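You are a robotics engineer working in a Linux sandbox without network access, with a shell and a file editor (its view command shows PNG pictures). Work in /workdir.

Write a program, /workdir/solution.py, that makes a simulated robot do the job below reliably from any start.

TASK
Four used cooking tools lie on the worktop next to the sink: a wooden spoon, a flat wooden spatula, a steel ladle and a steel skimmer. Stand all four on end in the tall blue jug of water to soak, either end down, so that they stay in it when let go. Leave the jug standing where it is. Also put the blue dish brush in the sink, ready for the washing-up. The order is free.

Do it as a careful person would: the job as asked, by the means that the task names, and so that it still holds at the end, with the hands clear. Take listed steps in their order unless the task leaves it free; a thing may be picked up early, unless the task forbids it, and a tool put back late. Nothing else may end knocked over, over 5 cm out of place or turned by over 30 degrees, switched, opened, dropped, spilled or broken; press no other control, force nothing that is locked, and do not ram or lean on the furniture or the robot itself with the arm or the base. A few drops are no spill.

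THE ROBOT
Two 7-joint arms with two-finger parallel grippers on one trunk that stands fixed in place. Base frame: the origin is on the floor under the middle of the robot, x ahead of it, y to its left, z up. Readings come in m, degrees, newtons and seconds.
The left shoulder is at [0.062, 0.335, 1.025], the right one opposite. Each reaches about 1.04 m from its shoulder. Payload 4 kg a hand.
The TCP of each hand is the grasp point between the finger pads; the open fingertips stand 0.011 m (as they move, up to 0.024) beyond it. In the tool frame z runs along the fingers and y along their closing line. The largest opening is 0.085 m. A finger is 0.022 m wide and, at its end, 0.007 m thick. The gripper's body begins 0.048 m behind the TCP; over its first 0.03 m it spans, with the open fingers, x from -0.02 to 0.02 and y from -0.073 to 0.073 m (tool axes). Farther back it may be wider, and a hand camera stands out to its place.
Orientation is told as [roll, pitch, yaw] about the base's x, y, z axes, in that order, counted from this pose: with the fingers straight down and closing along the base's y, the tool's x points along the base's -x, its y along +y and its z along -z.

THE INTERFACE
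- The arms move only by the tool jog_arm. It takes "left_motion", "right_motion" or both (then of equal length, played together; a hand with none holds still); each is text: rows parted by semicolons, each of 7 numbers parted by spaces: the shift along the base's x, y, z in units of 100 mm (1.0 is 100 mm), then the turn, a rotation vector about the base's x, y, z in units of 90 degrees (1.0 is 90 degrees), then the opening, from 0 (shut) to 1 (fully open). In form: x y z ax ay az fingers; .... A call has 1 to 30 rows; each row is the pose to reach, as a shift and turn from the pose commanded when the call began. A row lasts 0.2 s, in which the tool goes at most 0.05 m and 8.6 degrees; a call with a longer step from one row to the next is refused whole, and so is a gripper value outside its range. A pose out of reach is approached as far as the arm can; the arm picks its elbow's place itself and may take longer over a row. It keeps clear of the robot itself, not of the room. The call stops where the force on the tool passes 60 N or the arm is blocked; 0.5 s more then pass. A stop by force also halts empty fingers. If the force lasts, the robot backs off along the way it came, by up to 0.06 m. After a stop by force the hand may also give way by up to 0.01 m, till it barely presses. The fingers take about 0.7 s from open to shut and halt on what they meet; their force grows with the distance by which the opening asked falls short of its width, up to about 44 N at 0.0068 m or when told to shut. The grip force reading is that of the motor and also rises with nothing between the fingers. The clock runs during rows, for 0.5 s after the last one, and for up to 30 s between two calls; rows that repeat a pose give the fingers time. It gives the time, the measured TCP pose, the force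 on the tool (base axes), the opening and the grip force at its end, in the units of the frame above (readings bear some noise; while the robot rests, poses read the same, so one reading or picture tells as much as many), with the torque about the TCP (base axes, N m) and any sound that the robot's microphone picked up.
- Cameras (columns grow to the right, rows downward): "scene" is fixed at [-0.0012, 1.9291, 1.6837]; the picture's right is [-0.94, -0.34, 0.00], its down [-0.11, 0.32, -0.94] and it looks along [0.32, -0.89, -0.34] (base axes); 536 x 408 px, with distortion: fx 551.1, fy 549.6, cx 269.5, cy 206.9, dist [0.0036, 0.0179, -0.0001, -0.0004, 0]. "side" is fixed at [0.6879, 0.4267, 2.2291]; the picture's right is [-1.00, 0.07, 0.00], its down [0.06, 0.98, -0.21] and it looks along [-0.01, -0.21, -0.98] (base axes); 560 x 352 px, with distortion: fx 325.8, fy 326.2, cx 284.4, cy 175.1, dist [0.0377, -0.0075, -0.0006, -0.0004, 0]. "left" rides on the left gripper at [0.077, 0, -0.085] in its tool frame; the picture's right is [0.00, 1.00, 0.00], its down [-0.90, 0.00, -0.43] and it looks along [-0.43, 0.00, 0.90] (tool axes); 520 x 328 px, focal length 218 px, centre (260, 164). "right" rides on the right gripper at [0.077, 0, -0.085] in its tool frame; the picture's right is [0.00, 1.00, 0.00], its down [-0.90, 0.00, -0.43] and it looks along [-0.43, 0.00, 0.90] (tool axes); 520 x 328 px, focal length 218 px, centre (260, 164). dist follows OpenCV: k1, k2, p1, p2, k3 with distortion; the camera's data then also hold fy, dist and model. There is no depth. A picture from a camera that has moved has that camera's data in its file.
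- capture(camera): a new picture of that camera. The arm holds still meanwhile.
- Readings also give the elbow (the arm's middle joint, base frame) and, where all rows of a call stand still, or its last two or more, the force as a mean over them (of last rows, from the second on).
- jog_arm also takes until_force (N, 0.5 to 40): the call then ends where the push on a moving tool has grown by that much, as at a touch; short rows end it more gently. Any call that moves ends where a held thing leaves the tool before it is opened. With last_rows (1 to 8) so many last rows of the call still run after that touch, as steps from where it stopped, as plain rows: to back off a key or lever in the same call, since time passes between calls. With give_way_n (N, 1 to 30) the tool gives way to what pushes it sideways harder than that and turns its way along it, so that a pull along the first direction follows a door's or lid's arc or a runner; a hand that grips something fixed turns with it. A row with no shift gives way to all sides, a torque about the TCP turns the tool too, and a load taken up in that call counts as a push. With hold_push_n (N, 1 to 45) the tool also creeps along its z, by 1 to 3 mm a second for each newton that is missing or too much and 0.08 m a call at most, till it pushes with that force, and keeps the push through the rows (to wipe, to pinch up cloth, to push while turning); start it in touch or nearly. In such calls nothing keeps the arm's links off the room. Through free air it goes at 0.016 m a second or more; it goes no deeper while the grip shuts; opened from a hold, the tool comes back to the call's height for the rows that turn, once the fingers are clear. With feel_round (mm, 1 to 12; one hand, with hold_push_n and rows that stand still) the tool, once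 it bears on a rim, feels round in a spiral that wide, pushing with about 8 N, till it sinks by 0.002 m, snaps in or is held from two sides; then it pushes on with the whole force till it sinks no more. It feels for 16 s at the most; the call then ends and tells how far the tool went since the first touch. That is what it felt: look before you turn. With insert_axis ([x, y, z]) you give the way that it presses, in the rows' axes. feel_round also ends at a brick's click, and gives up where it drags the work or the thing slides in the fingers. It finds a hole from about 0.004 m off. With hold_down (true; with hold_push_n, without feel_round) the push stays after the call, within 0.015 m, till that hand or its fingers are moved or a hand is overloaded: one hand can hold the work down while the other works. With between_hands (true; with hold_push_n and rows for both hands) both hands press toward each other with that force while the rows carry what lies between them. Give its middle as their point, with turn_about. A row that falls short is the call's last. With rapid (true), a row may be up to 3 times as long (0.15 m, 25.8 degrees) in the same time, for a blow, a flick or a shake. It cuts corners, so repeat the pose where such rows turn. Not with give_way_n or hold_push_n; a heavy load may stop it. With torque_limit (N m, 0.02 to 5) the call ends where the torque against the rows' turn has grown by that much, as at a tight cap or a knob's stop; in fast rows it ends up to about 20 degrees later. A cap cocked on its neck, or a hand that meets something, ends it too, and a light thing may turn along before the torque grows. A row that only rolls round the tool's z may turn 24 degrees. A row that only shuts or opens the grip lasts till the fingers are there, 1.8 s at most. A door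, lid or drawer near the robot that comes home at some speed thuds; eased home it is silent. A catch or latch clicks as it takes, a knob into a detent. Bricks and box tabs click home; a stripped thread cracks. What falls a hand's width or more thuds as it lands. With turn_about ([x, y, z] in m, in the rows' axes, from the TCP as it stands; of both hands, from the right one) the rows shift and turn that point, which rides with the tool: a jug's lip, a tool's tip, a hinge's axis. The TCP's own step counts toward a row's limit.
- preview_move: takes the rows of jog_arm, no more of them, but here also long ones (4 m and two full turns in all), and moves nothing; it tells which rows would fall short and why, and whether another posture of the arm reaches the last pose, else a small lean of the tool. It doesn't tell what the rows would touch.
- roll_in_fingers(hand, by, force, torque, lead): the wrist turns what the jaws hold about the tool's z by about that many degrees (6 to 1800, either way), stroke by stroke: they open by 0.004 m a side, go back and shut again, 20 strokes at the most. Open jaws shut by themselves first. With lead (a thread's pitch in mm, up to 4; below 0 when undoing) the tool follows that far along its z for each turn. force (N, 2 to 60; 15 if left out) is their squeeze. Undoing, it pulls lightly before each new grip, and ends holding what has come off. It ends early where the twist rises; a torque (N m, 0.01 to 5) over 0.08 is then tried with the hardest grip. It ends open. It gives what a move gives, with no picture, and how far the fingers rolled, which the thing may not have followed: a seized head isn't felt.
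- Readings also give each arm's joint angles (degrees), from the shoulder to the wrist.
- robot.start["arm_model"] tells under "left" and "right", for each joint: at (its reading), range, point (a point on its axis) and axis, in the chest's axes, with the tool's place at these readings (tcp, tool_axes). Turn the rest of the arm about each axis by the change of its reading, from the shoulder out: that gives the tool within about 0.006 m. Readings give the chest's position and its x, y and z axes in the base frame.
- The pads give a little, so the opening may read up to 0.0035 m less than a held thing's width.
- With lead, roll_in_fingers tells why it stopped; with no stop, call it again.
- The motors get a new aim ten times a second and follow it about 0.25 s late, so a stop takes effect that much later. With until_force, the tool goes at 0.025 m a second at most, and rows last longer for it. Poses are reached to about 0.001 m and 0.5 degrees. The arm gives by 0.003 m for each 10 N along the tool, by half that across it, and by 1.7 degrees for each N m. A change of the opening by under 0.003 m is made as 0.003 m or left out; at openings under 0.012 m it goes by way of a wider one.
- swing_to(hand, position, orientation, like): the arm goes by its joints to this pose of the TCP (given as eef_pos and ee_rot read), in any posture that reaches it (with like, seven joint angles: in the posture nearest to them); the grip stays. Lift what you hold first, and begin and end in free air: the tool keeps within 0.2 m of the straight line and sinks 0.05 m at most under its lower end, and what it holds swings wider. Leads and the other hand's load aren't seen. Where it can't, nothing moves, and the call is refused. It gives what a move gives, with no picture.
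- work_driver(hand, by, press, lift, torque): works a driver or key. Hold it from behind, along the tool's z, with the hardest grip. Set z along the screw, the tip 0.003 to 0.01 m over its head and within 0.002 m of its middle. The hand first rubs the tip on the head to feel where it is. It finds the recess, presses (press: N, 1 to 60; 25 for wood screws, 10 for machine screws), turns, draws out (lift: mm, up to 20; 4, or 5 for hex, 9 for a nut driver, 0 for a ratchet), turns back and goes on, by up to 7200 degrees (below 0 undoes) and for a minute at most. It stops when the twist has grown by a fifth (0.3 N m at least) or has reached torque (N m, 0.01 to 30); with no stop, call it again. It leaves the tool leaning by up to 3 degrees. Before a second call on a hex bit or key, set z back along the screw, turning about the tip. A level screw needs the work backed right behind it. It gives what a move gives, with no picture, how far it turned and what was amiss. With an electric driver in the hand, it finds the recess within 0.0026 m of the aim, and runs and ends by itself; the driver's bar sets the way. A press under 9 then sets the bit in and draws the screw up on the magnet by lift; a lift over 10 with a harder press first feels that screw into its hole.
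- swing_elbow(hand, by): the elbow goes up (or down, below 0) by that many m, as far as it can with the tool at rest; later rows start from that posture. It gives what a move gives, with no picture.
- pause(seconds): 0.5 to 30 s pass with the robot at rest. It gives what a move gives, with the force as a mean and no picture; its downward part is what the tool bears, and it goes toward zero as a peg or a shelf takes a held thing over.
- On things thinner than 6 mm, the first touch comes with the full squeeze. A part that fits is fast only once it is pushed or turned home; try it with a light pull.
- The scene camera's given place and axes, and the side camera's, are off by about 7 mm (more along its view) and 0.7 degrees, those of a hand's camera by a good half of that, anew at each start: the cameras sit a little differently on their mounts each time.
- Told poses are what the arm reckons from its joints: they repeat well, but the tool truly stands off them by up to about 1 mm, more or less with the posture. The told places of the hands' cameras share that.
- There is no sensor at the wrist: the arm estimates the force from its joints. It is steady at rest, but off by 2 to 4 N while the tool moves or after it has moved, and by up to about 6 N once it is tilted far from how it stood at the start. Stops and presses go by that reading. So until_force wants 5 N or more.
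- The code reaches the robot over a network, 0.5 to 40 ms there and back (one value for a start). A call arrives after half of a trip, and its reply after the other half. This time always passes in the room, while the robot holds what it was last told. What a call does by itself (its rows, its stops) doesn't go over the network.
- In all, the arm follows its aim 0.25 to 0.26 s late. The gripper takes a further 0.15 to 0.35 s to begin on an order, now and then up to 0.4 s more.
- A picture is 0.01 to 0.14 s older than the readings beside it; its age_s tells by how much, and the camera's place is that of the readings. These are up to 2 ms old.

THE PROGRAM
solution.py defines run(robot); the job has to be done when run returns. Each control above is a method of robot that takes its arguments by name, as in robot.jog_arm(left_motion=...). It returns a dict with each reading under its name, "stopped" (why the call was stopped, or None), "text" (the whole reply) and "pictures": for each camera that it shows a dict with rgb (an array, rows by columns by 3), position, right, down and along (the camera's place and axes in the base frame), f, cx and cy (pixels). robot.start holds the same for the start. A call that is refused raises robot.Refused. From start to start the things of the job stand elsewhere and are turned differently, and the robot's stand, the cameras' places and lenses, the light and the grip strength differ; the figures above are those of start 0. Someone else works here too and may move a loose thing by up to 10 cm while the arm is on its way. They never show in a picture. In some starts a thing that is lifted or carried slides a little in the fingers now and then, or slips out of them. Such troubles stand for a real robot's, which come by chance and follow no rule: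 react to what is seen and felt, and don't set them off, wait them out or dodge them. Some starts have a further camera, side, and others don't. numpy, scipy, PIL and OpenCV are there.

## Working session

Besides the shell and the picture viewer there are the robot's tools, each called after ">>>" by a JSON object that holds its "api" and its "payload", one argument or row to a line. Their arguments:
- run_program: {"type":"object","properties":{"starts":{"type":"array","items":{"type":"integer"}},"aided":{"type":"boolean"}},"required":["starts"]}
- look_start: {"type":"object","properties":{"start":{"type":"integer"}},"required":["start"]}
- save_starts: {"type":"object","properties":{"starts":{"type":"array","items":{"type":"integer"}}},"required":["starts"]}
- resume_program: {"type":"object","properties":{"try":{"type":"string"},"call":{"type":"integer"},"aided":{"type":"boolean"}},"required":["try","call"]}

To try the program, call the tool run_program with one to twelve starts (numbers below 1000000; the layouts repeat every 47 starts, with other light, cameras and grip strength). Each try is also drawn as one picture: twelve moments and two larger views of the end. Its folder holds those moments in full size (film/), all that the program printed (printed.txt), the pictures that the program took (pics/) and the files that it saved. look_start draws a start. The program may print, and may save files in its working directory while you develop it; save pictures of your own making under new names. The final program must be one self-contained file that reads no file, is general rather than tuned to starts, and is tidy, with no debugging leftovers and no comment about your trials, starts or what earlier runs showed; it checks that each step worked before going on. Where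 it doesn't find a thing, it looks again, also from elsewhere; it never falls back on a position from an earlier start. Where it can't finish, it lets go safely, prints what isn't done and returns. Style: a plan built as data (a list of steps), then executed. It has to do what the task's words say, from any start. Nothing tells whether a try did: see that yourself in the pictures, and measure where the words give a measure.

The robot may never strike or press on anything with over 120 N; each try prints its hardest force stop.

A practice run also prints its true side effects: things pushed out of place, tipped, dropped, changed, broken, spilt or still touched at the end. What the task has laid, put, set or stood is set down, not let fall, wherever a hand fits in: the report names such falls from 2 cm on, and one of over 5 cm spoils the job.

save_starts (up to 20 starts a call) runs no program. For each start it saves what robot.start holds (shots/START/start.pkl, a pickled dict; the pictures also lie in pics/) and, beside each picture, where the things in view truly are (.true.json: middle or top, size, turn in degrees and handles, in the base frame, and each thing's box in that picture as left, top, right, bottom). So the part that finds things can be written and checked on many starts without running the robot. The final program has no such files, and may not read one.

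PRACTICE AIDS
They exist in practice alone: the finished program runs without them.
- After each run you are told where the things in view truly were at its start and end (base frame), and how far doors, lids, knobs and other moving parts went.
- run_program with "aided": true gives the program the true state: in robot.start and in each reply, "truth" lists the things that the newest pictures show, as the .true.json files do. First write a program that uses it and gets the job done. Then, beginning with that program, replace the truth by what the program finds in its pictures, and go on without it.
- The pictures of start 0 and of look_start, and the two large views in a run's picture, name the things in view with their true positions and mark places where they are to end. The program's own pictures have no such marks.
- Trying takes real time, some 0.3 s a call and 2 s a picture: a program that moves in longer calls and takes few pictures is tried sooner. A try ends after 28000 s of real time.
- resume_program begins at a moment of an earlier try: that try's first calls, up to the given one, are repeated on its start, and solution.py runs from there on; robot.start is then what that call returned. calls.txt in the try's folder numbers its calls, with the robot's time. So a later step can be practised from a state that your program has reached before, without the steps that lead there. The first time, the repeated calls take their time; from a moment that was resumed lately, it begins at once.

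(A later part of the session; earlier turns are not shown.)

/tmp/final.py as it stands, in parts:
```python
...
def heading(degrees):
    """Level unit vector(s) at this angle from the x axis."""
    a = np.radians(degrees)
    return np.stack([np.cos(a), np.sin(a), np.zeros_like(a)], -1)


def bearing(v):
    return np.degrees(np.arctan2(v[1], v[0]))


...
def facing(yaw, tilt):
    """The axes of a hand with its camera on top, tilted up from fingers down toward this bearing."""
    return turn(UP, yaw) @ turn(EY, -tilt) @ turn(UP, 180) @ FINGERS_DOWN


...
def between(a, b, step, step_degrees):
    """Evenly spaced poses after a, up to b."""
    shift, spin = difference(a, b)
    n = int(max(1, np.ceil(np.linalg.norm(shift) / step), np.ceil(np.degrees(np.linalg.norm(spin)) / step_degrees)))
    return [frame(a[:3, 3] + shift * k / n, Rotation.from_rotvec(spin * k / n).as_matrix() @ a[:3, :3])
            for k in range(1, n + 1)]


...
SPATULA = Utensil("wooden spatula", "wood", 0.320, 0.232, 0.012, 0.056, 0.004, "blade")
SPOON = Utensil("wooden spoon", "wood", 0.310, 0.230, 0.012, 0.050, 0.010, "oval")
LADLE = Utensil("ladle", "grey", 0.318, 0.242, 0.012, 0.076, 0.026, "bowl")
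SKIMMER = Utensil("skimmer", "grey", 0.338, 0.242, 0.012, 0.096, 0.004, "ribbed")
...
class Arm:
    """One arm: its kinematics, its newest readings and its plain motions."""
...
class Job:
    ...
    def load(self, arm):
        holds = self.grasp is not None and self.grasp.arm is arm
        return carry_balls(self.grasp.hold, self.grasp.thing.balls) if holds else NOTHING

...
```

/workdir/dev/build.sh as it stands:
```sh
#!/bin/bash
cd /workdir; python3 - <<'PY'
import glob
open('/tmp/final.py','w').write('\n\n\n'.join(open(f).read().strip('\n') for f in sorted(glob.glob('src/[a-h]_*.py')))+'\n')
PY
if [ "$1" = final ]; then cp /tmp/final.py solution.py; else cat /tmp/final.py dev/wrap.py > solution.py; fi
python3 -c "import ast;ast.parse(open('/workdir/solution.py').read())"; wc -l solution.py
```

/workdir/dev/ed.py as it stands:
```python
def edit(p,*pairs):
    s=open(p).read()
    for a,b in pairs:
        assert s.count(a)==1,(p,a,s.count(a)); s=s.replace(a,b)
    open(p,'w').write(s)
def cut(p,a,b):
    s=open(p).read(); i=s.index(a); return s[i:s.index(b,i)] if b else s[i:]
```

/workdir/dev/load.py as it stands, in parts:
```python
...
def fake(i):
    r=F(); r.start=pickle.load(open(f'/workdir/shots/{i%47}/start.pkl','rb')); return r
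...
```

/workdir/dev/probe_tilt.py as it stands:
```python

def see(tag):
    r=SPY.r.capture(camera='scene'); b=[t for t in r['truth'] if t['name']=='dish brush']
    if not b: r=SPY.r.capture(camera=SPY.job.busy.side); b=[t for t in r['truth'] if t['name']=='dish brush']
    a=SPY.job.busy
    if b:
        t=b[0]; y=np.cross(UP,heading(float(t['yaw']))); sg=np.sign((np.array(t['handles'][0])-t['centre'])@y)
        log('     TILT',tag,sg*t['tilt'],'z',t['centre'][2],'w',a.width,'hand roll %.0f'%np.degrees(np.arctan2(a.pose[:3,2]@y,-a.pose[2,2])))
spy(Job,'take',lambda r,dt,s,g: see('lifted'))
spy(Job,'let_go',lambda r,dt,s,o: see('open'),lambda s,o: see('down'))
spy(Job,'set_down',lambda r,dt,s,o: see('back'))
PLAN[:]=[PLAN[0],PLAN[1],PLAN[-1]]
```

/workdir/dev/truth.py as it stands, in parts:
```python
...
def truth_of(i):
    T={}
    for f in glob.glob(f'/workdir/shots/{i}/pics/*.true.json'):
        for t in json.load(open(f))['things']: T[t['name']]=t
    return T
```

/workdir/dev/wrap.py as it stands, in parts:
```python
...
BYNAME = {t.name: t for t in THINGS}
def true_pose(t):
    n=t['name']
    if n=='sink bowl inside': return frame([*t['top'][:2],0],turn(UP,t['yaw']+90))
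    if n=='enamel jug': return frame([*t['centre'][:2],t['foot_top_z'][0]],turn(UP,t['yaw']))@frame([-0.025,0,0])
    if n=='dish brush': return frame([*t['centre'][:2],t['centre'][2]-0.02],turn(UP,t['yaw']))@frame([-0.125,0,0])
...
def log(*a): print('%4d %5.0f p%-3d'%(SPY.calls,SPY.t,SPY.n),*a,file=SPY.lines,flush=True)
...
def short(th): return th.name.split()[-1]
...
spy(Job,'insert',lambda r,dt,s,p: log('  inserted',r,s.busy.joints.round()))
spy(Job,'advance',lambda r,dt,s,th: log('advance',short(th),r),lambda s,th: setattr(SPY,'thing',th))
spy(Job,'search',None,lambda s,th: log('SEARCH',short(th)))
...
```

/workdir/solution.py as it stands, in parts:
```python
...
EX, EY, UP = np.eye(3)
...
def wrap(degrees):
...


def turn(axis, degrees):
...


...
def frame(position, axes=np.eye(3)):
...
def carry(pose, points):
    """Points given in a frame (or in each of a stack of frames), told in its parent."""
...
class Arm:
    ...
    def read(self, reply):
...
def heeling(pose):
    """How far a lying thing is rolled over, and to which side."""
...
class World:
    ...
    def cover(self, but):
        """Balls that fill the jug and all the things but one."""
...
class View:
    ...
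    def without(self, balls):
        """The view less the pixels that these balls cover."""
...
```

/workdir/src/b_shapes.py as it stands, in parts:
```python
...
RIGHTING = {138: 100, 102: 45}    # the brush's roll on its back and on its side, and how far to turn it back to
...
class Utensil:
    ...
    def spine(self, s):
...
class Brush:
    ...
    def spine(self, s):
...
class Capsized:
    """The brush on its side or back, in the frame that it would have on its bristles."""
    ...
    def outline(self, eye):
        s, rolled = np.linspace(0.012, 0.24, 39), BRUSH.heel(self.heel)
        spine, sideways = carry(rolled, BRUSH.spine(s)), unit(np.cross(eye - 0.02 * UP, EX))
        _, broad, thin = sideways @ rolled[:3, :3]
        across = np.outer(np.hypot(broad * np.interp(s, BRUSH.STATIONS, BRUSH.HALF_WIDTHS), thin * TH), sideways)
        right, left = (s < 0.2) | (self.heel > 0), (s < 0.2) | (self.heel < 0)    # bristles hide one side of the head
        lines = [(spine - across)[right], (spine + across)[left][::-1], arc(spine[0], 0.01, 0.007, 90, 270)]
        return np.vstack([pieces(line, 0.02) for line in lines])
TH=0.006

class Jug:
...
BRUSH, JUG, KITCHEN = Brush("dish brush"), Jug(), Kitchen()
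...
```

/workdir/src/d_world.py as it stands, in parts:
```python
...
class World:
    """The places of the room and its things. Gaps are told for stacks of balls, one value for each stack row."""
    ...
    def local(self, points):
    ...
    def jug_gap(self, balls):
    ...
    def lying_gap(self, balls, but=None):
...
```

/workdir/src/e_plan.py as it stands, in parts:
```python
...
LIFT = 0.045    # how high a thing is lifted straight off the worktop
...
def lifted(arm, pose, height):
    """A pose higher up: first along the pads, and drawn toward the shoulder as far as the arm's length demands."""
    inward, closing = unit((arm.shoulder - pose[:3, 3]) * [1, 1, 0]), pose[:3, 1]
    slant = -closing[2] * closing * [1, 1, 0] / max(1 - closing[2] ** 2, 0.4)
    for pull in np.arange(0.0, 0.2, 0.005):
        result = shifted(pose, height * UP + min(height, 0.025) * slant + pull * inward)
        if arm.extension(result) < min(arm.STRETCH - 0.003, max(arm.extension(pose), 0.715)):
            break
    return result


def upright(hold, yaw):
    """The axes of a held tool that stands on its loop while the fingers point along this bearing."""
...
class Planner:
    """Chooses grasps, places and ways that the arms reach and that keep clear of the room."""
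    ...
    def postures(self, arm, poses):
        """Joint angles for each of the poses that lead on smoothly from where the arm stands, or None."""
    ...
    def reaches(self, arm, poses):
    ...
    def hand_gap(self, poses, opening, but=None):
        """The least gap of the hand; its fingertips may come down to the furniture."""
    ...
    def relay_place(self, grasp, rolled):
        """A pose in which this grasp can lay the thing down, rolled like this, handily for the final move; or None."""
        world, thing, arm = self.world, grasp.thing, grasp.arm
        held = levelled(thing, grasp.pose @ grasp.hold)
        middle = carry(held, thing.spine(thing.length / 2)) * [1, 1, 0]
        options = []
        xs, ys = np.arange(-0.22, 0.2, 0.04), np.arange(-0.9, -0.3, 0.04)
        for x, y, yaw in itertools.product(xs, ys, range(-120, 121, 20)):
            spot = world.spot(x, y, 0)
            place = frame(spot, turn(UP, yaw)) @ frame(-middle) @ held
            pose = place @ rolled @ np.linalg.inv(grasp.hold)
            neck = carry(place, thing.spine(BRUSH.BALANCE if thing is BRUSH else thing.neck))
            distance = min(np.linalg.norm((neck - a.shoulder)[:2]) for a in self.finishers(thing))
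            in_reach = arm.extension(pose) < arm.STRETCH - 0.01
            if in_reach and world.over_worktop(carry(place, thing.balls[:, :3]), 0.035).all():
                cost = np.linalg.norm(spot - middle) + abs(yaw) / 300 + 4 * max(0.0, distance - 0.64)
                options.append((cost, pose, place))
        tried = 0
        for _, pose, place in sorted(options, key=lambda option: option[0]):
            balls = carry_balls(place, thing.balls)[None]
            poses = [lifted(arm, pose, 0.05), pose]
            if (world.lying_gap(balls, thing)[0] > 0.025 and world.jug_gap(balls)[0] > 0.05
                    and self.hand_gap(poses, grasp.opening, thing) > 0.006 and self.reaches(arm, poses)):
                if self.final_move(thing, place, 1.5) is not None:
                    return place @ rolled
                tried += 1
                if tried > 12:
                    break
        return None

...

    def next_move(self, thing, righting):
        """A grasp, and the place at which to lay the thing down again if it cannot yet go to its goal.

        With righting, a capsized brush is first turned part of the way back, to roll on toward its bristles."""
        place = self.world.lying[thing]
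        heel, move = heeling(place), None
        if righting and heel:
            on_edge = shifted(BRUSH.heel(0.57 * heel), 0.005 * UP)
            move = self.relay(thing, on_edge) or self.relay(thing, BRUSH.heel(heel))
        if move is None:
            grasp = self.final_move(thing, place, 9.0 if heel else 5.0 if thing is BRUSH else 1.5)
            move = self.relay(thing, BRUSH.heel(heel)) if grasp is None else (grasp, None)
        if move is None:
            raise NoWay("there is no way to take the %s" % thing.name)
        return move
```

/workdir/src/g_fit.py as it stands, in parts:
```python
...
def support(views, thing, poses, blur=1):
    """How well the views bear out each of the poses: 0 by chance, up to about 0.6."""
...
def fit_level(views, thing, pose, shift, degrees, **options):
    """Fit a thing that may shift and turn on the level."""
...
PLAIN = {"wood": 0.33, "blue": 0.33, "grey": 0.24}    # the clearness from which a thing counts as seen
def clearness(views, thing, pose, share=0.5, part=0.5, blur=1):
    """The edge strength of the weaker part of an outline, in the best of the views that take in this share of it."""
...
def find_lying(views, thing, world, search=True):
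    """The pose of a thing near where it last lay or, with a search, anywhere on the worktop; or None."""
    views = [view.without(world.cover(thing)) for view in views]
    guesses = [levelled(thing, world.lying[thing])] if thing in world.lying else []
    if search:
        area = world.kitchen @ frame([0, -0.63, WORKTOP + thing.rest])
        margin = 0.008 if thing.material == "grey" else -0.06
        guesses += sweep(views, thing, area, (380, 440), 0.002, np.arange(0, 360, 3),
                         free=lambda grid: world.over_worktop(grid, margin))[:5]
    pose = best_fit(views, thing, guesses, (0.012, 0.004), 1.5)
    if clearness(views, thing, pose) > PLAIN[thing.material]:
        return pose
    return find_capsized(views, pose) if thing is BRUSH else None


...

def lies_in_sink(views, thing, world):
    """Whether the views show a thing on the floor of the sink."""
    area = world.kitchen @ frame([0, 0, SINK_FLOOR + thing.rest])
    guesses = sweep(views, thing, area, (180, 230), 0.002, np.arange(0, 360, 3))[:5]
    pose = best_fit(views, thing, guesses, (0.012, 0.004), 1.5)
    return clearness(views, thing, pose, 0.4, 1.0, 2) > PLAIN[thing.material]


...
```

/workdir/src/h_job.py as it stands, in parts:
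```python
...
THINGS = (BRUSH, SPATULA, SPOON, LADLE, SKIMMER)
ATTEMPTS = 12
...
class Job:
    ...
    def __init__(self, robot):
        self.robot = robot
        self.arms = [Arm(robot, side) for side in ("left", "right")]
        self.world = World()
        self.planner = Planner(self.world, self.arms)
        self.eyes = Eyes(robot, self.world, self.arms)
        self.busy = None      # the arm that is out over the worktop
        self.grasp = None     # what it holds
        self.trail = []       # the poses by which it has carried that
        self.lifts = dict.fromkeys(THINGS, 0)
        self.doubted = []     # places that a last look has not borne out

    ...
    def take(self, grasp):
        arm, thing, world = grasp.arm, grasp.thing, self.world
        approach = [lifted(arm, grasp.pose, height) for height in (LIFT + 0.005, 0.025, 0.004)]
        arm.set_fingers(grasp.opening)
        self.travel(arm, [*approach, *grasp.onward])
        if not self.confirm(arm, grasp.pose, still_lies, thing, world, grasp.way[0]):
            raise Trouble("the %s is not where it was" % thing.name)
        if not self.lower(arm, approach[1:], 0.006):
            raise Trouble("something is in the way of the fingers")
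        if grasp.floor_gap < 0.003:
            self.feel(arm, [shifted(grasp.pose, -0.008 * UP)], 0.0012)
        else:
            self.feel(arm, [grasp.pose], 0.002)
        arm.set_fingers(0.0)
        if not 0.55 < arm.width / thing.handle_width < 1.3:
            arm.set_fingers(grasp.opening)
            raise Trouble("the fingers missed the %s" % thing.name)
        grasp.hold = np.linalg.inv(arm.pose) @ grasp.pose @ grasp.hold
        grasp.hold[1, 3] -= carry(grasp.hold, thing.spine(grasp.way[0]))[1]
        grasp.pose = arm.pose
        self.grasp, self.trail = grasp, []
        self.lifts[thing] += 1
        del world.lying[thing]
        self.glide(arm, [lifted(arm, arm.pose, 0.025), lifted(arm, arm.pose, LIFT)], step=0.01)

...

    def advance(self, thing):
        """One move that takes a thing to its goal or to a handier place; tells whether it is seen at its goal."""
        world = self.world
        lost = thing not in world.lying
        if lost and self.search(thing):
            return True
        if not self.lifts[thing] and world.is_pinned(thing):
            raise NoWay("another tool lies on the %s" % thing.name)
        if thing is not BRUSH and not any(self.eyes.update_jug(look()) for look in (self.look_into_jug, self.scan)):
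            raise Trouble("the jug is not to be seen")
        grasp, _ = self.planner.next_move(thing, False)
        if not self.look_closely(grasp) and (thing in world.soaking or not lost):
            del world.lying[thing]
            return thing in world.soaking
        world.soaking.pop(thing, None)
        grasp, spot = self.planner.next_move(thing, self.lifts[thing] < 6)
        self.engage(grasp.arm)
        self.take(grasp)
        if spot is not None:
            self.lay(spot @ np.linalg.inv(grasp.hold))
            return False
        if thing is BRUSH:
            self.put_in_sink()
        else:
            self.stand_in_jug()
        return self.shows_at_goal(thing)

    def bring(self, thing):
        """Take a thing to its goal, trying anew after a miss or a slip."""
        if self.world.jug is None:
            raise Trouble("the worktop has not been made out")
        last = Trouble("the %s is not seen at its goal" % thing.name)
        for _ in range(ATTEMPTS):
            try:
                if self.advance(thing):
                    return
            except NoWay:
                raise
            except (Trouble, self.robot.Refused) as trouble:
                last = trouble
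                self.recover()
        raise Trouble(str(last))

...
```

```bash
cd /workdir && cat > /tmp/an.py <<'PY'
import pickle,numpy as np
R=pickle.load(open('/tmp/R0.006.pkl','rb'))
m={}
for r in R:
    cl='up' if abs(r['roll'])<20 else 'side' if abs(r['roll'])<115 else 'back'
    a=max(f['s'] for f in r['fits'] if abs(f['h'])<120); b=max(f['s'] for f in r['fits'] if abs(f['h'])>120)
    m.setdefault(cl,[]).append(a-b)
for k,v in m.items(): print(k,np.percentile(v,[0,10,50,90,100]).round(2))
for k in (0,0.3,0.5):
  for bias in (0.05,0.06,0.07):
    bad=[];mg=[]
    for r in R:
        if not 20<abs(r['roll'])<160: continue
        sc=lambda f:f['s']+k*f['g']+bias*(abs(f['h'])>120); ok=lambda b:abs(b['h']-r['roll'])<20 and abs(b['dyaw'])<10
        b=max(r['fits'],key=sc)
        mg.append(max([sc(f) for f in r['fits'] if ok(f)],default=0)-max(sc(f) for f in r['fits'] if not ok(f)))
        if not ok(b): bad.append((r['f'][5:24],float(r['roll']),b['h'],round(b['dyaw'])))
    print(k,bias,bad,np.sort(mg)[:8].round(3))
PY
python3 /tmp/an.py
```

```text
up [-0.15 -0.11 -0.07 -0.    0.1 ]
back [-0.13 -0.11 -0.02  0.03  0.07]
side [0.12 0.16 0.19 0.21 0.22]
0 0.05 [('031_start9/cap_037_', 138.0, 102, -2), ('031_start9/cap_040_', 138.0, 102, -1)] [-0.023 -0.003  0.001  0.012  0.012  0.015  0.016  0.017]
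0 0.06 [('031_start9/cap_037_', 138.0, 102, -2)] [-0.013  0.007  0.011  0.012  0.017  0.021  0.021  0.022]
0 0.07 [('031_start9/cap_037_', 138.0, 102, -2)] [-0.003  0.012  0.017  0.017  0.021  0.021  0.021  0.028]
0.3 0.05 [('031_start9/cap_037_', 138.0, 102, -2)] [-0.006  0.009  0.014  0.017  0.019  0.028  0.028  0.029]
0.3 0.06 [] [0.004 0.019 0.024 0.027 0.029 0.034 0.038 0.039]
0.3 0.07 [] [0.014 0.029 0.034 0.034 0.037 0.039 0.041 0.042]
0.5 0.05 [] [0.005 0.006 0.015 0.018 0.025 0.025 0.037 0.037]
0.5 0.06 [] [0.015 0.016 0.025 0.028 0.035 0.035 0.039 0.047]
0.5 0.07 [] [0.025 0.026 0.035 0.038 0.039 0.045 0.045 0.055]
```

```bash
cd /workdir && python3 - <<'PY'
exec(open('dev/ed.py').read())
edit('src/b_shapes.py',("thin * TH), sideways)","0.006 * thin), sideways)"),("TH=0.006\n","\n"))
edit('src/g_fit.py',
(cut('src/g_fit.py',"    if clearness(views, thing, pose) > PLAIN[thing.material]:\n        return pose","def lies_in_sink"),
'''    plainness = clearness(views, thing, pose)
    if thing is BRUSH and plainness < 0.5 and (capsized := find_capsized(views, pose)) is not None:
        return capsized
    return pose if plainness > PLAIN[thing.material] else None


def find_capsized(views, upright):
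    """The pose of a brush on its side or back, either way round, that fits far better than this pose; or None."""
    ends = upright, upright @ frame(BRUSH.length * EX, turn(UP, 180))
    shapes = [Capsized(side * heel) for heel in RIGHTING for side in (1, -1)]
    fits = [(shape, *fit_level(views, shape, end, (0.025, 0.008), 3, blurs=(4, 3, 2, 2, 1, 1)))
            for end in ends for shape in shapes]
    shape, pose, value = max(fits, key=lambda f: f[2] + abs(f[0].heel) / 400)    # a gleam makes a back look narrow
    if value > 1.4 * support(views, BRUSH, upright[None])[0] and clearness(views, shape, pose, blur=2) > PLAIN["blue"]:
        return pose @ BRUSH.heel(shape.heel)
    return None


def still_lies(view, thing, world, station):
    """Whether a view from close over a thing shows this station of its handle where it is expected."""
    views, heel = [view.without(world.cover(thing))], heeling(world.lying[thing])
    shape, expected = Capsized(heel) if heel else thing, world.lying[thing] @ BRUSH.heel(-heel)
    pose, _ = fit_level(views, shape, expected, (0.012, 0.004), 1.5, blurs=(3, 3, 2, 2, 2))
    along, across, _ = carry(pose - expected, thing.spine(station)) @ expected[:3, :3]
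    return np.hypot(0 if heel else along, across) < 0.008 and clearness(views, shape, pose, 0.15, blur=3) > 0.27


'''))
edit('src/e_plan.py',("BRUSH.heel(0.57 * heel)","BRUSH.heel(np.sign(heel) * RIGHTING[abs(heel)])"))
edit('src/h_job.py',("self.lifts = dict.fromkeys(THINGS, 0)","self.handled = set()"),("self.lifts[thing] += 1","self.handled.add(thing)"),
("if not self.lifts[thing] and world","if thing not in self.handled and world"),("self.lifts[thing] < 6)","righting)"),
("def advance(self, thing):","def advance(self, thing, righting):"),
("""        for _ in range(ATTEMPTS):
            try:
                if self.advance(thing):""","""        for attempt in range(ATTEMPTS):
            try:
                if self.advance(thing, righting=attempt < ATTEMPTS - 4):"""),
("if not 0.55 < arm.width / thing.handle_width < 1.3:","if not 0.0066 < arm.width < 1.3 * thing.handle_width:"))
edit('dev/wrap.py',("lambda r,dt,s,th: log('advance',short(th),r),lambda s,th: setattr","lambda r,dt,s,th,**k: log('advance',short(th),r),lambda s,th,**k: setattr"))
PY
dev/build.sh && cat dev/probe_tilt.py >> solution.py && sed -n 100,125p src/b_shapes.py
```

```text
1950 solution.py
        lines = [self.spine(s) - across, arc([0.224, 0, 0.027], 0.02, 0.02, -140, 140), (self.spine(s) + across)[::-1],
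                 arc(self.spine(0.011), 0.011, 0.011, 90, 270)]
        return np.vstack([pieces(line, 0.02) for line in lines])


@dataclass(frozen=True)
class Capsized:
    """The brush on its side or back, in the frame that it would have on its bristles."""
    heel: float
    material = "blue"

    def outline(self, eye):
        s, rolled = np.linspace(0.012, 0.24, 39), BRUSH.heel(self.heel)
        spine, sideways = carry(rolled, BRUSH.spine(s)), unit(np.cross(eye - 0.02 * UP, EX))
        _, broad, thin = sideways @ rolled[:3, :3]
        across = np.outer(np.hypot(broad * np.interp(s, BRUSH.STATIONS, BRUSH.HALF_WIDTHS), 0.006 * thin), sideways)
        right, left = (s < 0.2) | (self.heel > 0), (s < 0.2) | (self.heel < 0)    # bristles hide one side of the head
        lines = [(spine - across)[right], (spine + across)[left][::-1], arc(spine[0], 0.01, 0.007, 90, 270)]
        return np.vstack([pieces(line, 0.02) for line in lines])


class Jug:
    """Its frame lies on the table under its axis, x toward its handle."""
    material = "blue"
    HANDLE = np.array([[0.05, 0, 0.165], [0.085, 0, 0.165], [0.095, 0, 0.155],
                       [0.095, 0, 0.065], [0.085, 0, 0.055], [0.05, 0, 0.05]])
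```

>>> {"api": "resume_program", "payload": {
  "try": "030_start11",
  "call": 39,
  "aided": true
}}

```text
start 11: the program ran to its end; ended at 312 s after 121 calls; force stops 0; side effects: none; picture: runs/036_start11/film.png
truly, at the start (base frame, m): wooden spoon middle [0.562, -0.381, 0.904], turned -45.0 degrees; enamel jug middle [0.657, -0.777, 0.995], turned 129.0 degrees; wooden spatula middle [0.445, -0.342, 0.904], turned -45.0 degrees; ladle middle [0.302, -0.653, 0.913], turned 113.0 degrees; skimmer middle [0.261, -0.555, 0.902], turned -45.0 degrees; dish brush middle [0.632, -0.582, 0.92], turned -118.0 degrees; sink bowl inside top [0.924, -0.16, 0.73], turned -135.0 degrees
truly, at the end (base frame, m): wooden spoon middle [0.562, -0.381, 0.904], turned -45.0 degrees; enamel jug middle [0.654, -0.783, 0.995], turned 128.0 degrees; wooden spatula middle [0.445, -0.342, 0.904], turned -45.0 degrees; ladle middle [0.302, -0.653, 0.913], turned 113.0 degrees; skimmer middle [0.261, -0.555, 0.902], turned -45.0 degrees; dish brush middle [0.861, -0.221, 0.75], turned 164.0 degrees; sink bowl inside top [0.924, -0.16, 0.73], turned -135.0 degrees
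truly, parts that move: tap lever turns from 0 (shut) to 40 (open) degrees: -0 at the start, -0 to -0 on the way, -0 at the end; tap spout turns from 0 (shut) to 60 (open) degrees: 0 at the start, 0 to 0 on the way, 0 at the end; right sink unit sink cupboard door turns from 0 (shut) to 94 (open) degrees: 0 at the start, 0 to 0 on the way, 0 at the end
calls 105 pics 17 t 311.6 troubles: {'lay right arm finds no clear way': 2, 'right arm finds no clear way': 2}
```

```bash
cd /workdir && cut -c1-190 runs/036_start11/log.txt; cat runs/036_start11/raw.txt | cut -c1-220 | sed -n 10,60p
```

```text
   9    94 p4     kitchen [-1.5 -1.4  0.6] 1.9s
   9    94 p4     jug [  0.    2.3 -17. ] c0.73
  17   108 p8     jug [ -1.5   2.7 -13. ] c0.71
  17   108 p8     lying brush search [ 4. -1. -3.] yaw-1 tilt100 c0.47 2.0s
  17   108 p8     lying spatula search None  1.5s
  17   108 p8     lying spoon search [ 1. -1. -1.] yaw-0 tilt91 c0.59 1.5s
  17   108 p8     lying ladle search [-3.  2.  0.] yaw0 tilt90 c0.35 1.9s
  17   108 p8     lying skimmer search [ 1. -2.  0.] yaw0 tilt90 c0.44 1.9s
  17   108 p8     move brush right [0.16 1.   0.   0.   0.  ] relay to [ 0.251 -0.482  0.908] heel -102->-102 7.3s
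  20   135 p9     lying brush search [ 8. -1. -2.] yaw-2 tilt100 c0.32 0.9s
  20   135 p9     move brush right [0.16 1.   0.   0.   0.  ] relay to [ 0.251 -0.483  0.907] heel -102->-45 3.7s
  21   141 p9     route 4 [ -29.   49.   14.   27.  -11.  105. -164.] [ -23.   47.   26.   52.  -18.   85. -157.] False 0.0s
  26   145 p10    still True [ 8. -1. -2.] yaw-2 tilt100
  28   150 p10    felt [0. 1. 7.] [-0.8, -0.2, 0.3]
  30   153 p10    taken w 0.0119 45.0
  30   153 p10       TILT lifted -101.0 z 0.959 w 0.0119 hand roll -0
  30   153 p10    route None [ -22.   46.   27.   54.  -19.   83. -156.] [  -7.   55.  -12.   58. -118.  -94.  -31.] True 0.3s
  30   153 p10  TROUBLE in lay the right arm finds no clear way
  30   153 p10  TROUBLE in advance the right arm finds no clear way
  33   159 p10    felt [ 0.  0. 32.] [-2.1, 0.6, 6.8]
  34   160 p10       TILT down -101.0 z 0.917 w 0.0119 hand roll -0
  35   162 p10       TILT open -103.0 z 0.916 w 0.0339 hand roll -1
  36   163 p10       TILT back -104.0 z 0.916 w 0.0339 hand roll 0
  37   165 p10    move brush right [0.16 1.   0.   0.   0.  ]  0.3s
  40   169 p11     (truth: dish brush [0.602, -0.658, 0.916] -> [0.601, -0.664, 0.916] 150.0 104 )
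  40   169 p11    lying brush search [ 9. -1. -2.] yaw-1 tilt104 c0.43 0.8s
  40   169 p11    move brush right [0.16 1.   0.   0.   0.  ] relay to [ 0.259 -0.501  0.907] heel -102->-45 4.0s
  41   176 p11    route 2 [ -27.   50.   12.   23.  -10.  108. -167.] [ -23.   47.   26.   52.  -18.   85. -166.] False 0.0s
  44   179 p12    still True [ 9. -1. -2.] yaw-1 tilt104
  46   184 p12    felt [-0.  0.  6.] [-1.3, 0.2, 1.5]
  48   188 p12    taken w 0.0119 44.8
  48   188 p12       TILT lifted -101.0 z 0.96 w 0.0119 hand roll 0
  48   188 p12    route None [ -22.   46.   27.   54.  -19.   84. -165.] [  -6.   63.  -11.   39. -120. -106.  -28.] True 0.2s
  48   188 p12  TROUBLE in lay the right arm finds no clear way
  48   188 p12  TROUBLE in advance the right arm finds no clear way
  51   194 p12    felt [ 0. -0. 32.] [-0.9, -0.1, 0.5]
  52   195 p12       TILT down -101.0 z 0.916 w 0.0119 hand roll 0
  53   196 p12       TILT open -103.0 z 0.916 w 0.0339 hand roll 0
  54   198 p12       TILT back -103.0 z 0.916 w 0.0339 hand roll 0
  55   200 p12    move brush right [0.16 1.   0.   0.   0.  ]  0.3s
  56   203 p12    route 3 [ -25.   46.   28.   34.  -20.  103. -168.] [ -35.   53.  -33.   19. -152. -111.   -4.] False 1.4s
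  61   220 p13     (truth: dish brush [0.601, -0.664, 0.916] -> [0.6, -0.67, 0.916] 141.0 103 )
  61   220 p13    lying brush search [ 9. -0. -3.] yaw-1 tilt103 c0.45 0.8s
  61   220 p13    move brush right [0.16 1.   0.   0.   0.  ] relay to [ 0.264 -0.521  0.907] heel -102->-45 4.5s
  64   230 p14    still True [ 9. -0. -3.] yaw-1 tilt103
  66   235 p14    felt [ 0. -0.  6.] [-0.6, -0.2, 1.6]
  68   238 p14    taken w 0.0123 44.8
  68   238 p14       TILT lifted -100.0 z 0.958 w 0.0123 hand roll -0
  68   238 p14    route 3 [ -47.   51.  -39.   51. -151.  -86.  -19.] [  -3.   68.   -0.   29. -130. -113.  -26.] True 0.0s
  73   247 p14    felt [ 0. -0. 44.] [-0.8, 4.2, -1.3]
  74   248 p14       TILT down -45.0 z 0.939 w 0.0119 hand roll 56
  75   249 p14       TILT open -22.0 z 0.926 w 0.0339 hand roll 56
  76   251 p14       TILT back -28.0 z 0.959 w 0.0339 hand roll 57
  76   251 p14  advance brush False
  76   251 p14    move brush right [0.16 1.   0.   0.   0.  ]  0.3s
  78   254 p14    route 3 [   0.   72.   16.   15. -142. -118.  -17.] [ -43.   40.  -41.   50. -152.  -87.  -28.] False 0.1s
  82   259 p15     (truth: enamel jug [0.657, -0.777, 0.995] -> [0.654, -0.783, 0.995] 128.0 0 )
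  82   259 p15     (truth: dish brush [0.6, -0.67, 0.916] -> [0.665, -0.578, 0.92] 120.0 0 )
  82   259 p15    lying brush search [ 0. -0.  0.] yaw1 tilt0 c0.59 0.7s
  82   259 p15    move brush right [0.16 1.   0.   0.   0.  ]  0.3s
  85   264 p16    still True [ 0. -0.  0.] yaw1 tilt0
  89   271 p16    taken w 0.0161 44.5
  89   271 p16       TILT lifted -2.0 z 0.964 w 0.0161 hand roll -0
  89   271 p16    route 3 [ -32.   52.  -36.   45. -153.  -89.  -53.] [   5.   57.  -33.   28. -144.  -87.  -34.] True 0.0s
  95   290 p16    felt [-0.  0. 25.] [-0.8, -0.8, 0.4]
  96   290 p16       TILT down -13.0 z 0.773 w 0.0161 hand roll -0
  97   292 p16       TILT open -4.0 z 0.75 w 0.0479 hand roll -0
  98   297 p16       TILT back -4.0 z 0.75 w 0.0479 hand roll -1
  99   298 p16    route 4 [   4.   58.  -38.   27. -140.  -88.  -35.] [ 23.  33.  17.  85. -24.  24.  19.] False 0.4s
 104   308 p17    in sink True
 104   308 p17  advance brush True
 105   312 p17  END cpu 42s
18 swing r n1  [0.5147, -0.665, 1.1426] F [-1.3, -0.5, -0.7] w 0.0353 0.1 [-26  19   9  69   5  71 -96] | t: 130.5
19 swing r n1  [0.5876, -0.662, 1.0684] F [-0.9, 0.5, 0.4] w 0.0353 0.1 [ -29   49   14   27  -11  105 -164] | t: 134.6
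21 jog_a r n3  [0.5874, -0.6623, 1.0687] F [-1.0, 0.4, 0.4] w 0.0353 0.0 [ -29   49   14   27  -11  105 -164] | t: 140.7
22 swing r n1  [0.572, -0.6692, 1.0778] F [-1.0, 0.7, -0.1] w 0.0353 0.1 [ -30   47   14   29  -11  104 -162] | t: 141.5
23 swing r n1  [0.5722, -0.6692, 1.0752] F [-1.2, 0.7, 0.3] w 0.0353 0.0 [ -30   47   14   30  -10  104 -162] | t: 142.2
24 swing r n1  [0.5737, -0.668, 1.0524] F [-1.0, -0.3, 0.6] w 0.0353 0.0 [ -29   46   14   36  -10   99 -162] | t: 143.2
25 swing r n1  [0.5735, -0.6591, 0.9751] F [-1.8, -0.4, 1.3] w 0.0353 0.1 [ -22   46   26   52  -19   85 -156] | t: 144.6
27 jog_a r n11 6.0 [0.5728, -0.6594, 0.9287] F [0.2, -0.1, 0.0] w 0.0353 0.0 [ -22   48   26   58  -20   78 -156] | t: 147.4
28 jog_a r n10 6.0 [0.5734, -0.6583, 0.9236] F [-0.8, -0.2, 0.3] w 0.0315 0.1 [ -21   48   26   60  -20   76 -155] | t: 150.1
29 jog_a r n3  [0.5735, -0.6587, 0.9244] F [-0.2, 0.1, 2.0] w 0.0119 44.6 [ -21   48   26   60  -20   76 -155] | t: 151.6
30 jog_a r n6  [0.5733, -0.659, 0.9675] F [0.1, 1.1, -0.5] w 0.0119 45.0 [ -22   46   27   54  -19   83 -156] | t: 153.3
31 swing r n1  [0.5735, -0.6591, 0.9693] F [0.1, 1.3, -0.6] w 0.0119 44.5 [ -22   46   27   54  -19   83 -156] | t: 154.3
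32 jog_a r n7 6.0 [0.5738, -0.6584, 0.9364] F [-0.8, 0.6, 1.5] w 0.0119 44.4 [ -21   47   27   58  -20   78 -155] | t: 156.2
33 jog_a r n30 6.0 [0.5737, -0.6584, 0.9243] F [-2.1, 0.6, 6.8] w 0.0119 44.5 [ -21   48   26   60  -20   77 -155] | t: 159.3
34 jog_a r n1  [0.5735, -0.6583, 0.9256] F [-1.4, 0.0, 0.6] w 0.0119 44.7 [ -21   47   26   60  -20   77 -154] | t: 160.2
35 jog_a r n3  [0.5734, -0.6586, 0.9258] F [-1.3, 0.3, 1.1] w 0.0339 0.0 [ -21   47   26   60  -20   77 -154] | t: 161.7
36 jog_a r n4  [0.5729, -0.6585, 0.9699] F [-1.7, -0.7, 1.5] w 0.0339 0.0 [ -22   46   27   54  -19   84 -156] | t: 163.0
37 jog_a r n9  [0.573, -0.6581, 1.0691] F [-1.7, -0.2, 0.6] w 0.0339 0.1 [ -25   46   28   35  -20  102 -159] | t: 165.3
38 jog_a r n3  [0.573, -0.658, 1.0691] F [-1.9, 0.0, 0.8] w 0.0851 0.1 [ -25   46   28   35  -20  102 -159] | t: 167.5
39 swing r n1  [0.6007, -0.6383, 1.08] F [-1.0, -0.8, -0.5] w 0.0851 0.1 [ -27   50   12   22  -10  108 -167] | t: 168.9
41 jog_a r n3  [0.6008, -0.638, 1.0803] F [-1.1, -0.9, -0.3] w 0.0343 0.0 [ -27   50   12   23  -10  108 -167] | t: 176.1
42 swing r n1  [0.5609, -0.6434, 0.9799] F [-1.0, -0.1, 0.3] w 0.0343 0.0 [ -20   43   28   58  -19   83 -163] | t: 178.3
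43 swing r n1  [0.5728, -0.6613, 0.9747] F [-1.7, 0.5, -0.3] w 0.0343 0.0 [ -22   46   28   52  -20   85 -165] | t: 179.3
45 jog_a r n10 6.0 [0.5719, -0.6607, 0.9292] F [-1.6, 0.4, 0.2] w 0.0343 0.0 [ -22   48   26   58  -20   78 -164] | t: 181.8
46 jog_a r n11 6.0 [0.5722, -0.6608, 0.9229] F [-1.3, 0.2, 1.5] w 0.0343 0.0 [ -22   48   26   59  -20   77 -164] | t: 184.5
47 jog_a r n3  [0.5726, -0.6604, 0.9242] F [-1.5, 0.6, 4.1] w 0.0119 44.7 [ -22   48   26   59  -20   77 -164] | t: 186.6
48 jog_a r n6  [0.5723, -0.6605, 0.9682] F [-0.1, 0.2, -0.4] w 0.0119 44.8 [ -22   46   27   54  -19   84 -165] | t: 188.3
49 swing r n1  [0.5725, -0.6604, 0.9687] F [0.1, 0.2, -0.3] w 0.0119 45.0 [ -22   46   27   54  -19   84 -165] | t: 189.3
50 jog_a r n7 6.0 [0.5728, -0.6604, 0.9369] F [-1.4, 0.2, -0.1] w 0.0119 44.4 [ -21   47   27   57  -20   79 -164] | t: 191.2
51 jog_a r n30 6.0 [0.5726, -0.6605, 0.9244] F [-0.9, -0.1, 0.5] w 0.0119 45.3 [ -21   48   27   59  -20   77 -164] | t: 194.2
52 jog_a r n1  [0.5724, -0.6603, 0.9248] F [-0.9, 0.0, -0.4] w 0.0119 44.7 [ -21   48   27   59  -20   78 -164] | t: 194.9
53 jog_a r n3  [0.5724, -0.6602, 0.9251] F [-0.8, 0.0, 0.3] w 0.0339 0.1 [ -21   48   27   59  -20   78 -164] | t: 196.4
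54 jog_a r n5  [0.5724, -0.6609, 0.9699] F [-0.8, 0.0, -0.1] w 0.0339 0.1 [ -22   46   28   53  -20   84 -165] | t: 198.1
55 jog_a r n9  [0.5727, -0.6603, 1.0694] F [-0.4, 0.1, 0.4] w 0.0339 0.1 [ -25   46   28   34  -20  103 -168] | t: 200.4
56 jog_a r n3  [0.5726, -0.6603, 1.0697] F [-0.6, 0.1, 0.3] w 0.0851 0.0 [ -25   46   28   34  -20  103 -168] | t: 202.7
57 swing r n1  [0.2755, -0.2514, 1.8559] F [-0.1, -1.0, -4.3] w 0.0851 0.0 [  -9  -13    7   18  -34   66 -123] | t: 207.4
58 swing r n1  [0.0412, -0.3357, 2.0568] F [0.8, 4.6, -7.6] w 0.0851 0.2 [-12 -10 -13  16 -81  -9 -65] | t: 211.9
59 swing r n1  [0.2893, -0.4433, 1.7716] F [0.0, 0.3, -3.6] w 0.0851 0.1 [ -18   -8  -36   14 -129  -85   -6] | t: 216.3
60 swing r n1  [0.6025, -0.6443, 1.0806] F [-0.9, -0.6, 1.1] w 0.0851 0.0 [ -35   54  -37   18 -149 -111   -5] | t: 219.8
62 jog_a r n3  [0.6025, -0.6444, 1.0805] F [-0.8, -0.6, 0.6] w 0.0343 0.1 [ -35   54  -37   18 -149 -111   -5] | t: 227.4
63 swing r n1  [0.5714, -0.6632, 0.9747] F [-1.1, -0.3, -0.7] w 0.0343 0.0 [ -47   50  -39   51 -151  -87  -20] | t: 229.5
65 jog_a r n10 6.0 [0.5726, -0.6633, 0.929] F [0.1, -0.4, 0.4] w 0.0343 0.1 [ -48   52  -38   56 -150  -80  -21] | t: 232.1
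66 jog_a r n11 6.0 [0.5723, -0.6632, 0.9231] F [-0.6, -0.2, 1.6] w 0.0343 0.1 [ -48   52  -38   57 -150  -80  -22] | t: 234.8
67 jog_a r n3  [0.5735, -0.6607, 0.9242] F [0.9, 2.3, 3.6] w 0.0123 44.7 [ -48   52  -38   57 -150  -80  -21] | t: 236.5
68 jog_a r n6  [0.5722, -0.6609, 0.9665] F [0.0, 2.7, -1.3] w 0.0123 44.8 [ -47   51  -39   51 -151  -86  -19] | t: 238.2
69 swing r n1  [0.6281, -0.5972, 0.9962] F [0.6, 2.4, -2.3] w 0.0119 44.7 [ -10   60   -6   32 -137 -104  -25] | t: 240.6
70 swing r n1  [0.6479, -0.5787, 1.0086] F [-0.2, 2.9, -2.8] w 0.0119 45.2 [  -4   62   -3   29 -132 -106  -26] | t: 241.6
71 swing r n1  [0.6097, -0.5818, 0.9804] F [1.0, 2.6, -3.1] w 0.0119 44.3 [  -4   68   -1   29 -130 -113  -26] | t: 242.7
72 jog_a r n12 6.0 [0.6133, -0.6161, 0.949] F [-0.2, 4.3, -0.2] w 0.0119 44.8 [  -6   71   -1   27 -129 -110  -25] | t: 245.6
73 jog_a r n30 6.0 [0.614, -0.6164, 0.9473] F [-0.8, 4.2, -1.3] w 0.0119 44.7 [  -6   71   -1   27 -129 -110  -25] | t: 247.2
74 jog_a r n1  [0.6137, -0.6161, 0.948] F [-0.7, 4.3, -3.5] w 0.0119 44.9 [  -6   71   -1   27 -129 -110  -25] | t: 247.9
```

```bash
cd /workdir && cat dev/plantest.py dev/ptest.py dev/mc.py | head -120; grep -l "relay to" runs/02[3-7]_*/log.txt | wc -l; grep -h "relay to" runs/02[3-7]_*/log.txt | wc -l;  grep  "TROUBLE in lay" runs/0[12]*/log.txt | head
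```

```text
exec(open('/workdir/dev/load.py').read())
for i in map(int,sys.argv[1:]):
    r=fake(i); T=truth_of(i)
    arms=[Arm(r,'left'),Arm(r,'right')]; w=World(); w.kitchen=true_pose(T['sink bowl inside']); w.jug=true_pose(T['enamel jug'])
    w.lying={th:true_pose(T[n]) for n,th in BYNAME.items()}; P=Planner(w,arms)
    for a in arms:
        s=np.sign(a.shoulder[1]); a.pose=frame(a.shoulder*[1,1,0]+0.38*heading(25.*s)+1.33*UP,facing(25*s,62)); a.joints=P.postures(a,[a.pose])[0]
    out=[]; t0=time.time()
    for th in (BRUSH,SPATULA,LADLE,SKIMMER,SPOON):
        s=th.name.split()[-1]+':'
        try:
            for k in range(3):
                g,pose=P.next_move(th); s+=' %s(%.3f %d p%d r%d s%d fg%.0f c%.1f)'%(g.arm.side[0],*g.way,1000*g.floor_gap,g.cost)
                if pose is None: break
                w.lying[th]=pose; s+='>'
            del w.lying[th]
            if th is not BRUSH:
                st=g.onward[-1]; s+=' st%s a%d'%(w.local(st[:3,3]).round(2),wrap(bearing(w.jug[:3,3]-carry(st,CAMERA_PLACE))-bearing(st[:3,2])))
                ps=P.insertion(g.arm,th,g.hold); fin=ps[-1]@g.hold; d=heading(bearing(fin[:3,0]))
                ch=P.postures(g.arm,[g.pose,*g.onward]); keep=g.arm.joints; g.arm.joints=ch[-1]; c2=P.postures(g.arm,ps); rt=P.route(g.arm,c2[0],carry_balls(g.hold,th.balls)); g.arm.joints=keep
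                s+=' rt%s dq%d'%(rt and len(rt),np.abs(c2[0]-ch[-1]).max())
                s+=' [a%d l%d r%.1f]'%(wrap(bearing(d)-bearing(w.jug[:3,3]-g.arm.shoulder)),round(np.degrees(np.arccos(fin[2,0]))),P.insertion_risk(th,g.hold,ps))
                w.soaking[th]=leaning(w.jug,np.array([[bearing(d),0,bearing(fin[:3,2])]]))[0]
        except Trouble as e: s+=' FAIL'; w.lying.pop(th,None)
        out.append(s)
    print(i,'r=%.2f'%min(np.linalg.norm((w.jug[:3,3]-a.shoulder)[:2]) for a in arms),'%.0fs'%(time.time()-t0),' | '.join(out),flush=True)
exec(open('/workdir/dev/load.py').read())
for s in map(int,sys.argv[1:]):
    t0=time.time()
    vs,T,K=calibrated(f'/workdir/runs/010_start{s}/cap_*.pkl'); hv=[v for v in vs if v.arm]; far=[v for v in hv if v.tag=='far']; near=[v for v in hv if v.tag=='near']
    w=World(); k=find_kitchen(far); out=f'{s:2d} kfar '+(str(perr(k,K,np.array([0,-0.6,0])).round(1)) if k is not None else 'None')
    w.kitchen=K
    j=find_jug(hv,w); J=true_pose(T['enamel jug']); out+=' jug '+(str(perr(j,J).round(1)) if j is not None else 'None')
    for th in (BRUSH,SPATULA,SPOON,LADLE,SKIMMER):
        p=find_lying(near,th,w)
        if p is None: out+=' %s None'%th.name[-5:]; continue
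        w.lying[th]=p; out+=' %s %s c%.2f'%(th.name[-5:],perr(p,true_pose(T[th.name]),th.spine(0.2)).round(1),clearness(near,th,p))
    print(out,'%.0fs'%(time.time()-t0),flush=True)
exec(open('/workdir/dev/load.py').read())
seed=int(sys.argv[1]); rng=np.random.default_rng(seed); t0=time.time(); stat={}
while time.time()-t0<float(sys.argv[2]):
    i=int(rng.integers(0,30)); r=fake(i); T=truth_of(i)
    arms=[Arm(r,'left'),Arm(r,'right')]; w=World(); w.kitchen=true_pose(T['sink bowl inside']); w.jug=true_pose(T['enamel jug'])
    w.lying={th:true_pose(T[n]) for n,th in BYNAME.items()}; P=Planner(w,arms)
    for a in arms:
        s=np.sign(a.shoulder[1]); a.pose=frame(a.shoulder*[1,1,0]+0.38*heading(25.*s)+1.33*UP,facing(25*s,62)); a.joints=P.postures(a,[a.pose])[0]
    order=[BRUSH,SPATULA,LADLE,SKIMMER,SPOON]; k=int(rng.choice(5,p=[.5,.15,.05,.15,.15])); th=order[k]
    for o in order[:k]: del w.lying[o]
    for _ in range(50):
        p=w.lying[th]; c=carry(p,th.length/2*EX); d=heading(rng.uniform(0,360))*rng.uniform(0.03,0.1)
        q=frame(c+d)@frame([0,0,0],turn(UP,rng.normal(0,5 if th is BRUSH else 25)))@frame(-c)@p; b=carry_balls(q,th.balls)[None]
        if w.over_worktop(b[0,:,:3],-0.0 if th is BRUSH else -0.04).all() and w.loose_gap(b,th)[0]>0.002: break
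    else: continue
    w.lying[th]=q; res='ok'
    try: P.next_move(th)
    except NoWay:
        w.lying={th:q}
        try: P.next_move(th); res='later'
        except NoWay:
            res='FAIL'; print('FAIL',i,th.name,w.local(c+d).round(2),round(wrap(bearing(q[:3,0])-bearing(w.kitchen[:3,0]))),'jug',w.local(w.jug[:3,3])[:2].round(2),'juggap %.3f'%w.jug_gap(b)[0],'reach %.2f'%min(np.linalg.norm((b[0,:,:2]-a.shoulder[:2]),axis=1).min() for a in arms),'grasps',len(P.relay_grasps(th)),flush=True)
    stat[th.name,res]=stat.get((th.name,res),0)+1
print(stat)
14
51
runs/012_start0/log.txt: 247   574 p80  TROUBLE in lay the wooden spoon slipped out of the fingers
runs/015_start23/log.txt: 200   436 p46  TROUBLE in lay the wooden spoon slipped out of the fingers
runs/023_start0/log.txt: 177   437 p43  TROUBLE in lay the wooden spoon slipped out of the fingers
```

```bash
cd /workdir && cat > dev/relaytest.py <<'PY'
exec(open('/workdir/dev/load.py').read())
for i in map(int,sys.argv[1:]):
    r=fake(i); T=truth_of(i)
    arms=[Arm(r,'left'),Arm(r,'right')]; w=World(); w.kitchen=true_pose(T['sink bowl inside']); w.jug=true_pose(T['enamel jug'])
    w.lying={th:true_pose(T[n]) for n,th in BYNAME.items()}; P=Planner(w,arms)
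    for a in arms:
        s=np.sign(a.shoulder[1]); a.pose=frame(a.shoulder*[1,1,0]+0.38*heading(25.*s)+1.33*UP,facing(25*s,62)); a.joints=P.postures(a,[a.pose])[0]
    out=[]
    for th in (BRUSH,SPATULA,LADLE,SKIMMER,SPOON):
        try:
            g,pose=P.next_move(th,True)
            if pose is not None: out.append('%s %s %s %s %.0f'%(th.name[-5:],g.arm.side[0],np.round(g.way,2).tolist(),w.local(pose[:3,3])[:2].round(2),bearing(pose[:3,0])))
        except Trouble as e: out.append(th.name+' FAIL')
        w.lying.pop(th,None)
    print(i,' | '.join(out),flush=True)
PY
export OMP_NUM_THREADS=1; (python3 dev/relaytest.py $(seq 0 14) > /tmp/a1.txt & python3 dev/relaytest.py $(seq 15 29) > /tmp/a2.txt; wait)
python3 - <<'PY'
exec(open('dev/ed.py').read())
edit('src/e_plan.py',
('''    """A pose higher up: first along the pads, and drawn toward the shoulder as far as the arm's length demands."""
''','''    """A pose higher up: first along the pads, and drawn toward the shoulder as far as the arm's length demands.

    A hand on its side keeps lower than its pads point, so as not to scoop up what lies on them."""
'''),
("max(1 - closing[2] ** 2, 0.4)","(1 - closing[2] ** 2 if abs(closing[2]) < 0.75 else 0.18)"),
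("""            poses = [lifted(arm, pose, 0.05), pose]
            if (world.lying_gap(balls, thing)[0] > 0.025 and world.jug_gap(balls)[0] > 0.05
                    and self.hand_gap(poses, grasp.opening, thing) > 0.006 and self.reaches(arm, poses)):
""","""            poses = [lifted(arm, pose, height) for height in (0.05, 0.025)] + [pose]
            grasp.onward = [*between(lifted(arm, grasp.pose, LIFT), poses[0], 0.25, 45.0), pose]
            if (world.lying_gap(balls, thing)[0] > 0.025 and world.jug_gap(balls)[0] > 0.05
                    and self.hand_gap(poses, grasp.opening, thing) > 0.006
                    and self.reaches(arm, [grasp.pose, *grasp.onward])):
"""))
PY
(python3 dev/relaytest.py $(seq 0 14) > /tmp/b1.txt & python3 dev/relaytest.py $(seq 15 29) > /tmp/b2.txt; wait); cat /tmp/a1.txt /tmp/a2.txt > /tmp/a.txt;  cat /tmp/b1.txt /tmp/b2.txt > /tmp/b.txt; cat /tmp/a.txt; diff /tmp/a.txt /tmp/b.txt
```

```text
0 wooden spatula FAIL | spoon l [0.21, 1.0, 0.0, 0.0, 0.0] [-0.22 -0.77] 90
1 
2 
3 
4 spoon l [0.21, -1.0, 5.0, 0.0, 0.0] [-0.22 -0.65] 90
5 
6 
7 
8 spoon l [0.21, 1.0, 0.0, 0.0, 0.0] [-0.22 -0.65] 90
9 
10 
11 
12 spoon l [0.21, 1.0, 0.0, 0.0, 0.0] [-0.22 -0.65] 90
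13 
14 spoon l [0.21, 1.0, 0.0, 0.0, 0.0] [-0.22 -0.69] 90
15 
16 spoon l [0.21, 1.0, 0.0, -8.0, 0.0] [-0.22 -0.61] 90
17 
18 
19 spoon l [0.21, 1.0, 0.0, 0.0, 0.0] [-0.22 -0.69] 90
20 spoon l [0.21, 1.0, 0.0, 0.0, 0.0] [-0.22 -0.65] 90
21 spoon l [0.21, -1.0, 5.0, 0.0, 0.0] [-0.22 -0.65] 90
22 brush r [0.16, 1.0, 5.0, 40.0, 0.0] [-0.05 -0.38] -74
23 spoon l [0.21, 1.0, 0.0, 0.0, 0.0] [-0.22 -0.69] 90
24 
25 
26 brush r [0.14, -1.0, 5.0, -40.0, 0.0] [-0.04 -0.38] -80 | spoon l [0.21, 1.0, 0.0, 0.0, 0.0] [-0.22 -0.65] 90
27 brush l [0.11, 1.0, 55.0, 0.0, 0.0] [-0.06 -0.36] -10 | spoon l [0.21, 1.0, 0.0, 0.0, 0.0] [-0.22 -0.69] 90
28 spoon l [0.21, 1.0, 0.0, 0.0, 0.0] [-0.22 -0.65] 90
29 
```

```bash
cd /workdir && dev/build.sh && cat dev/probe_tilt.py >> solution.py
```

```text
1954 solution.py
```

>>> {"api": "resume_program", "payload": {
  "try": "030_start11",
  "call": 39,
  "aided": true
}}

```text
start 11: the program ran to its end; ended at 242 s after 70 calls; force stops 0; side effects: none; picture: runs/037_start11/film.png
truly, at the start (base frame, m): wooden spoon middle [0.562, -0.381, 0.904], turned -45.0 degrees; enamel jug middle [0.657, -0.777, 0.995], turned 129.0 degrees; wooden spatula middle [0.445, -0.342, 0.904], turned -45.0 degrees; ladle middle [0.302, -0.653, 0.913], turned 113.0 degrees; skimmer middle [0.261, -0.555, 0.902], turned -45.0 degrees; dish brush middle [0.632, -0.582, 0.92], turned -118.0 degrees; sink bowl inside top [0.924, -0.16, 0.73], turned -135.0 degrees
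truly, at the end (base frame, m): wooden spoon middle [0.562, -0.381, 0.904], turned -45.0 degrees; enamel jug middle [0.657, -0.777, 0.995], turned 129.0 degrees; wooden spatula middle [0.445, -0.342, 0.904], turned -45.0 degrees; ladle middle [0.302, -0.653, 0.913], turned 113.0 degrees; skimmer middle [0.261, -0.555, 0.902], turned -45.0 degrees; dish brush middle [0.862, -0.219, 0.75], turned 165.0 degrees; sink bowl inside top [0.924, -0.16, 0.73], turned -135.0 degrees
truly, parts that move: tap lever turns from 0 (shut) to 40 (open) degrees: -0 at the start, -0 to -0 on the way, -0 at the end; tap spout turns from 0 (shut) to 60 (open) degrees: 0 at the start, 0 to 0 on the way, 0 at the end; right sink unit sink cupboard door turns from 0 (shut) to 94 (open) degrees: 0 at the start, 0 to 0 on the way, 0 at the end
calls 62 pics 13 t 241.9 troubles: {}
```

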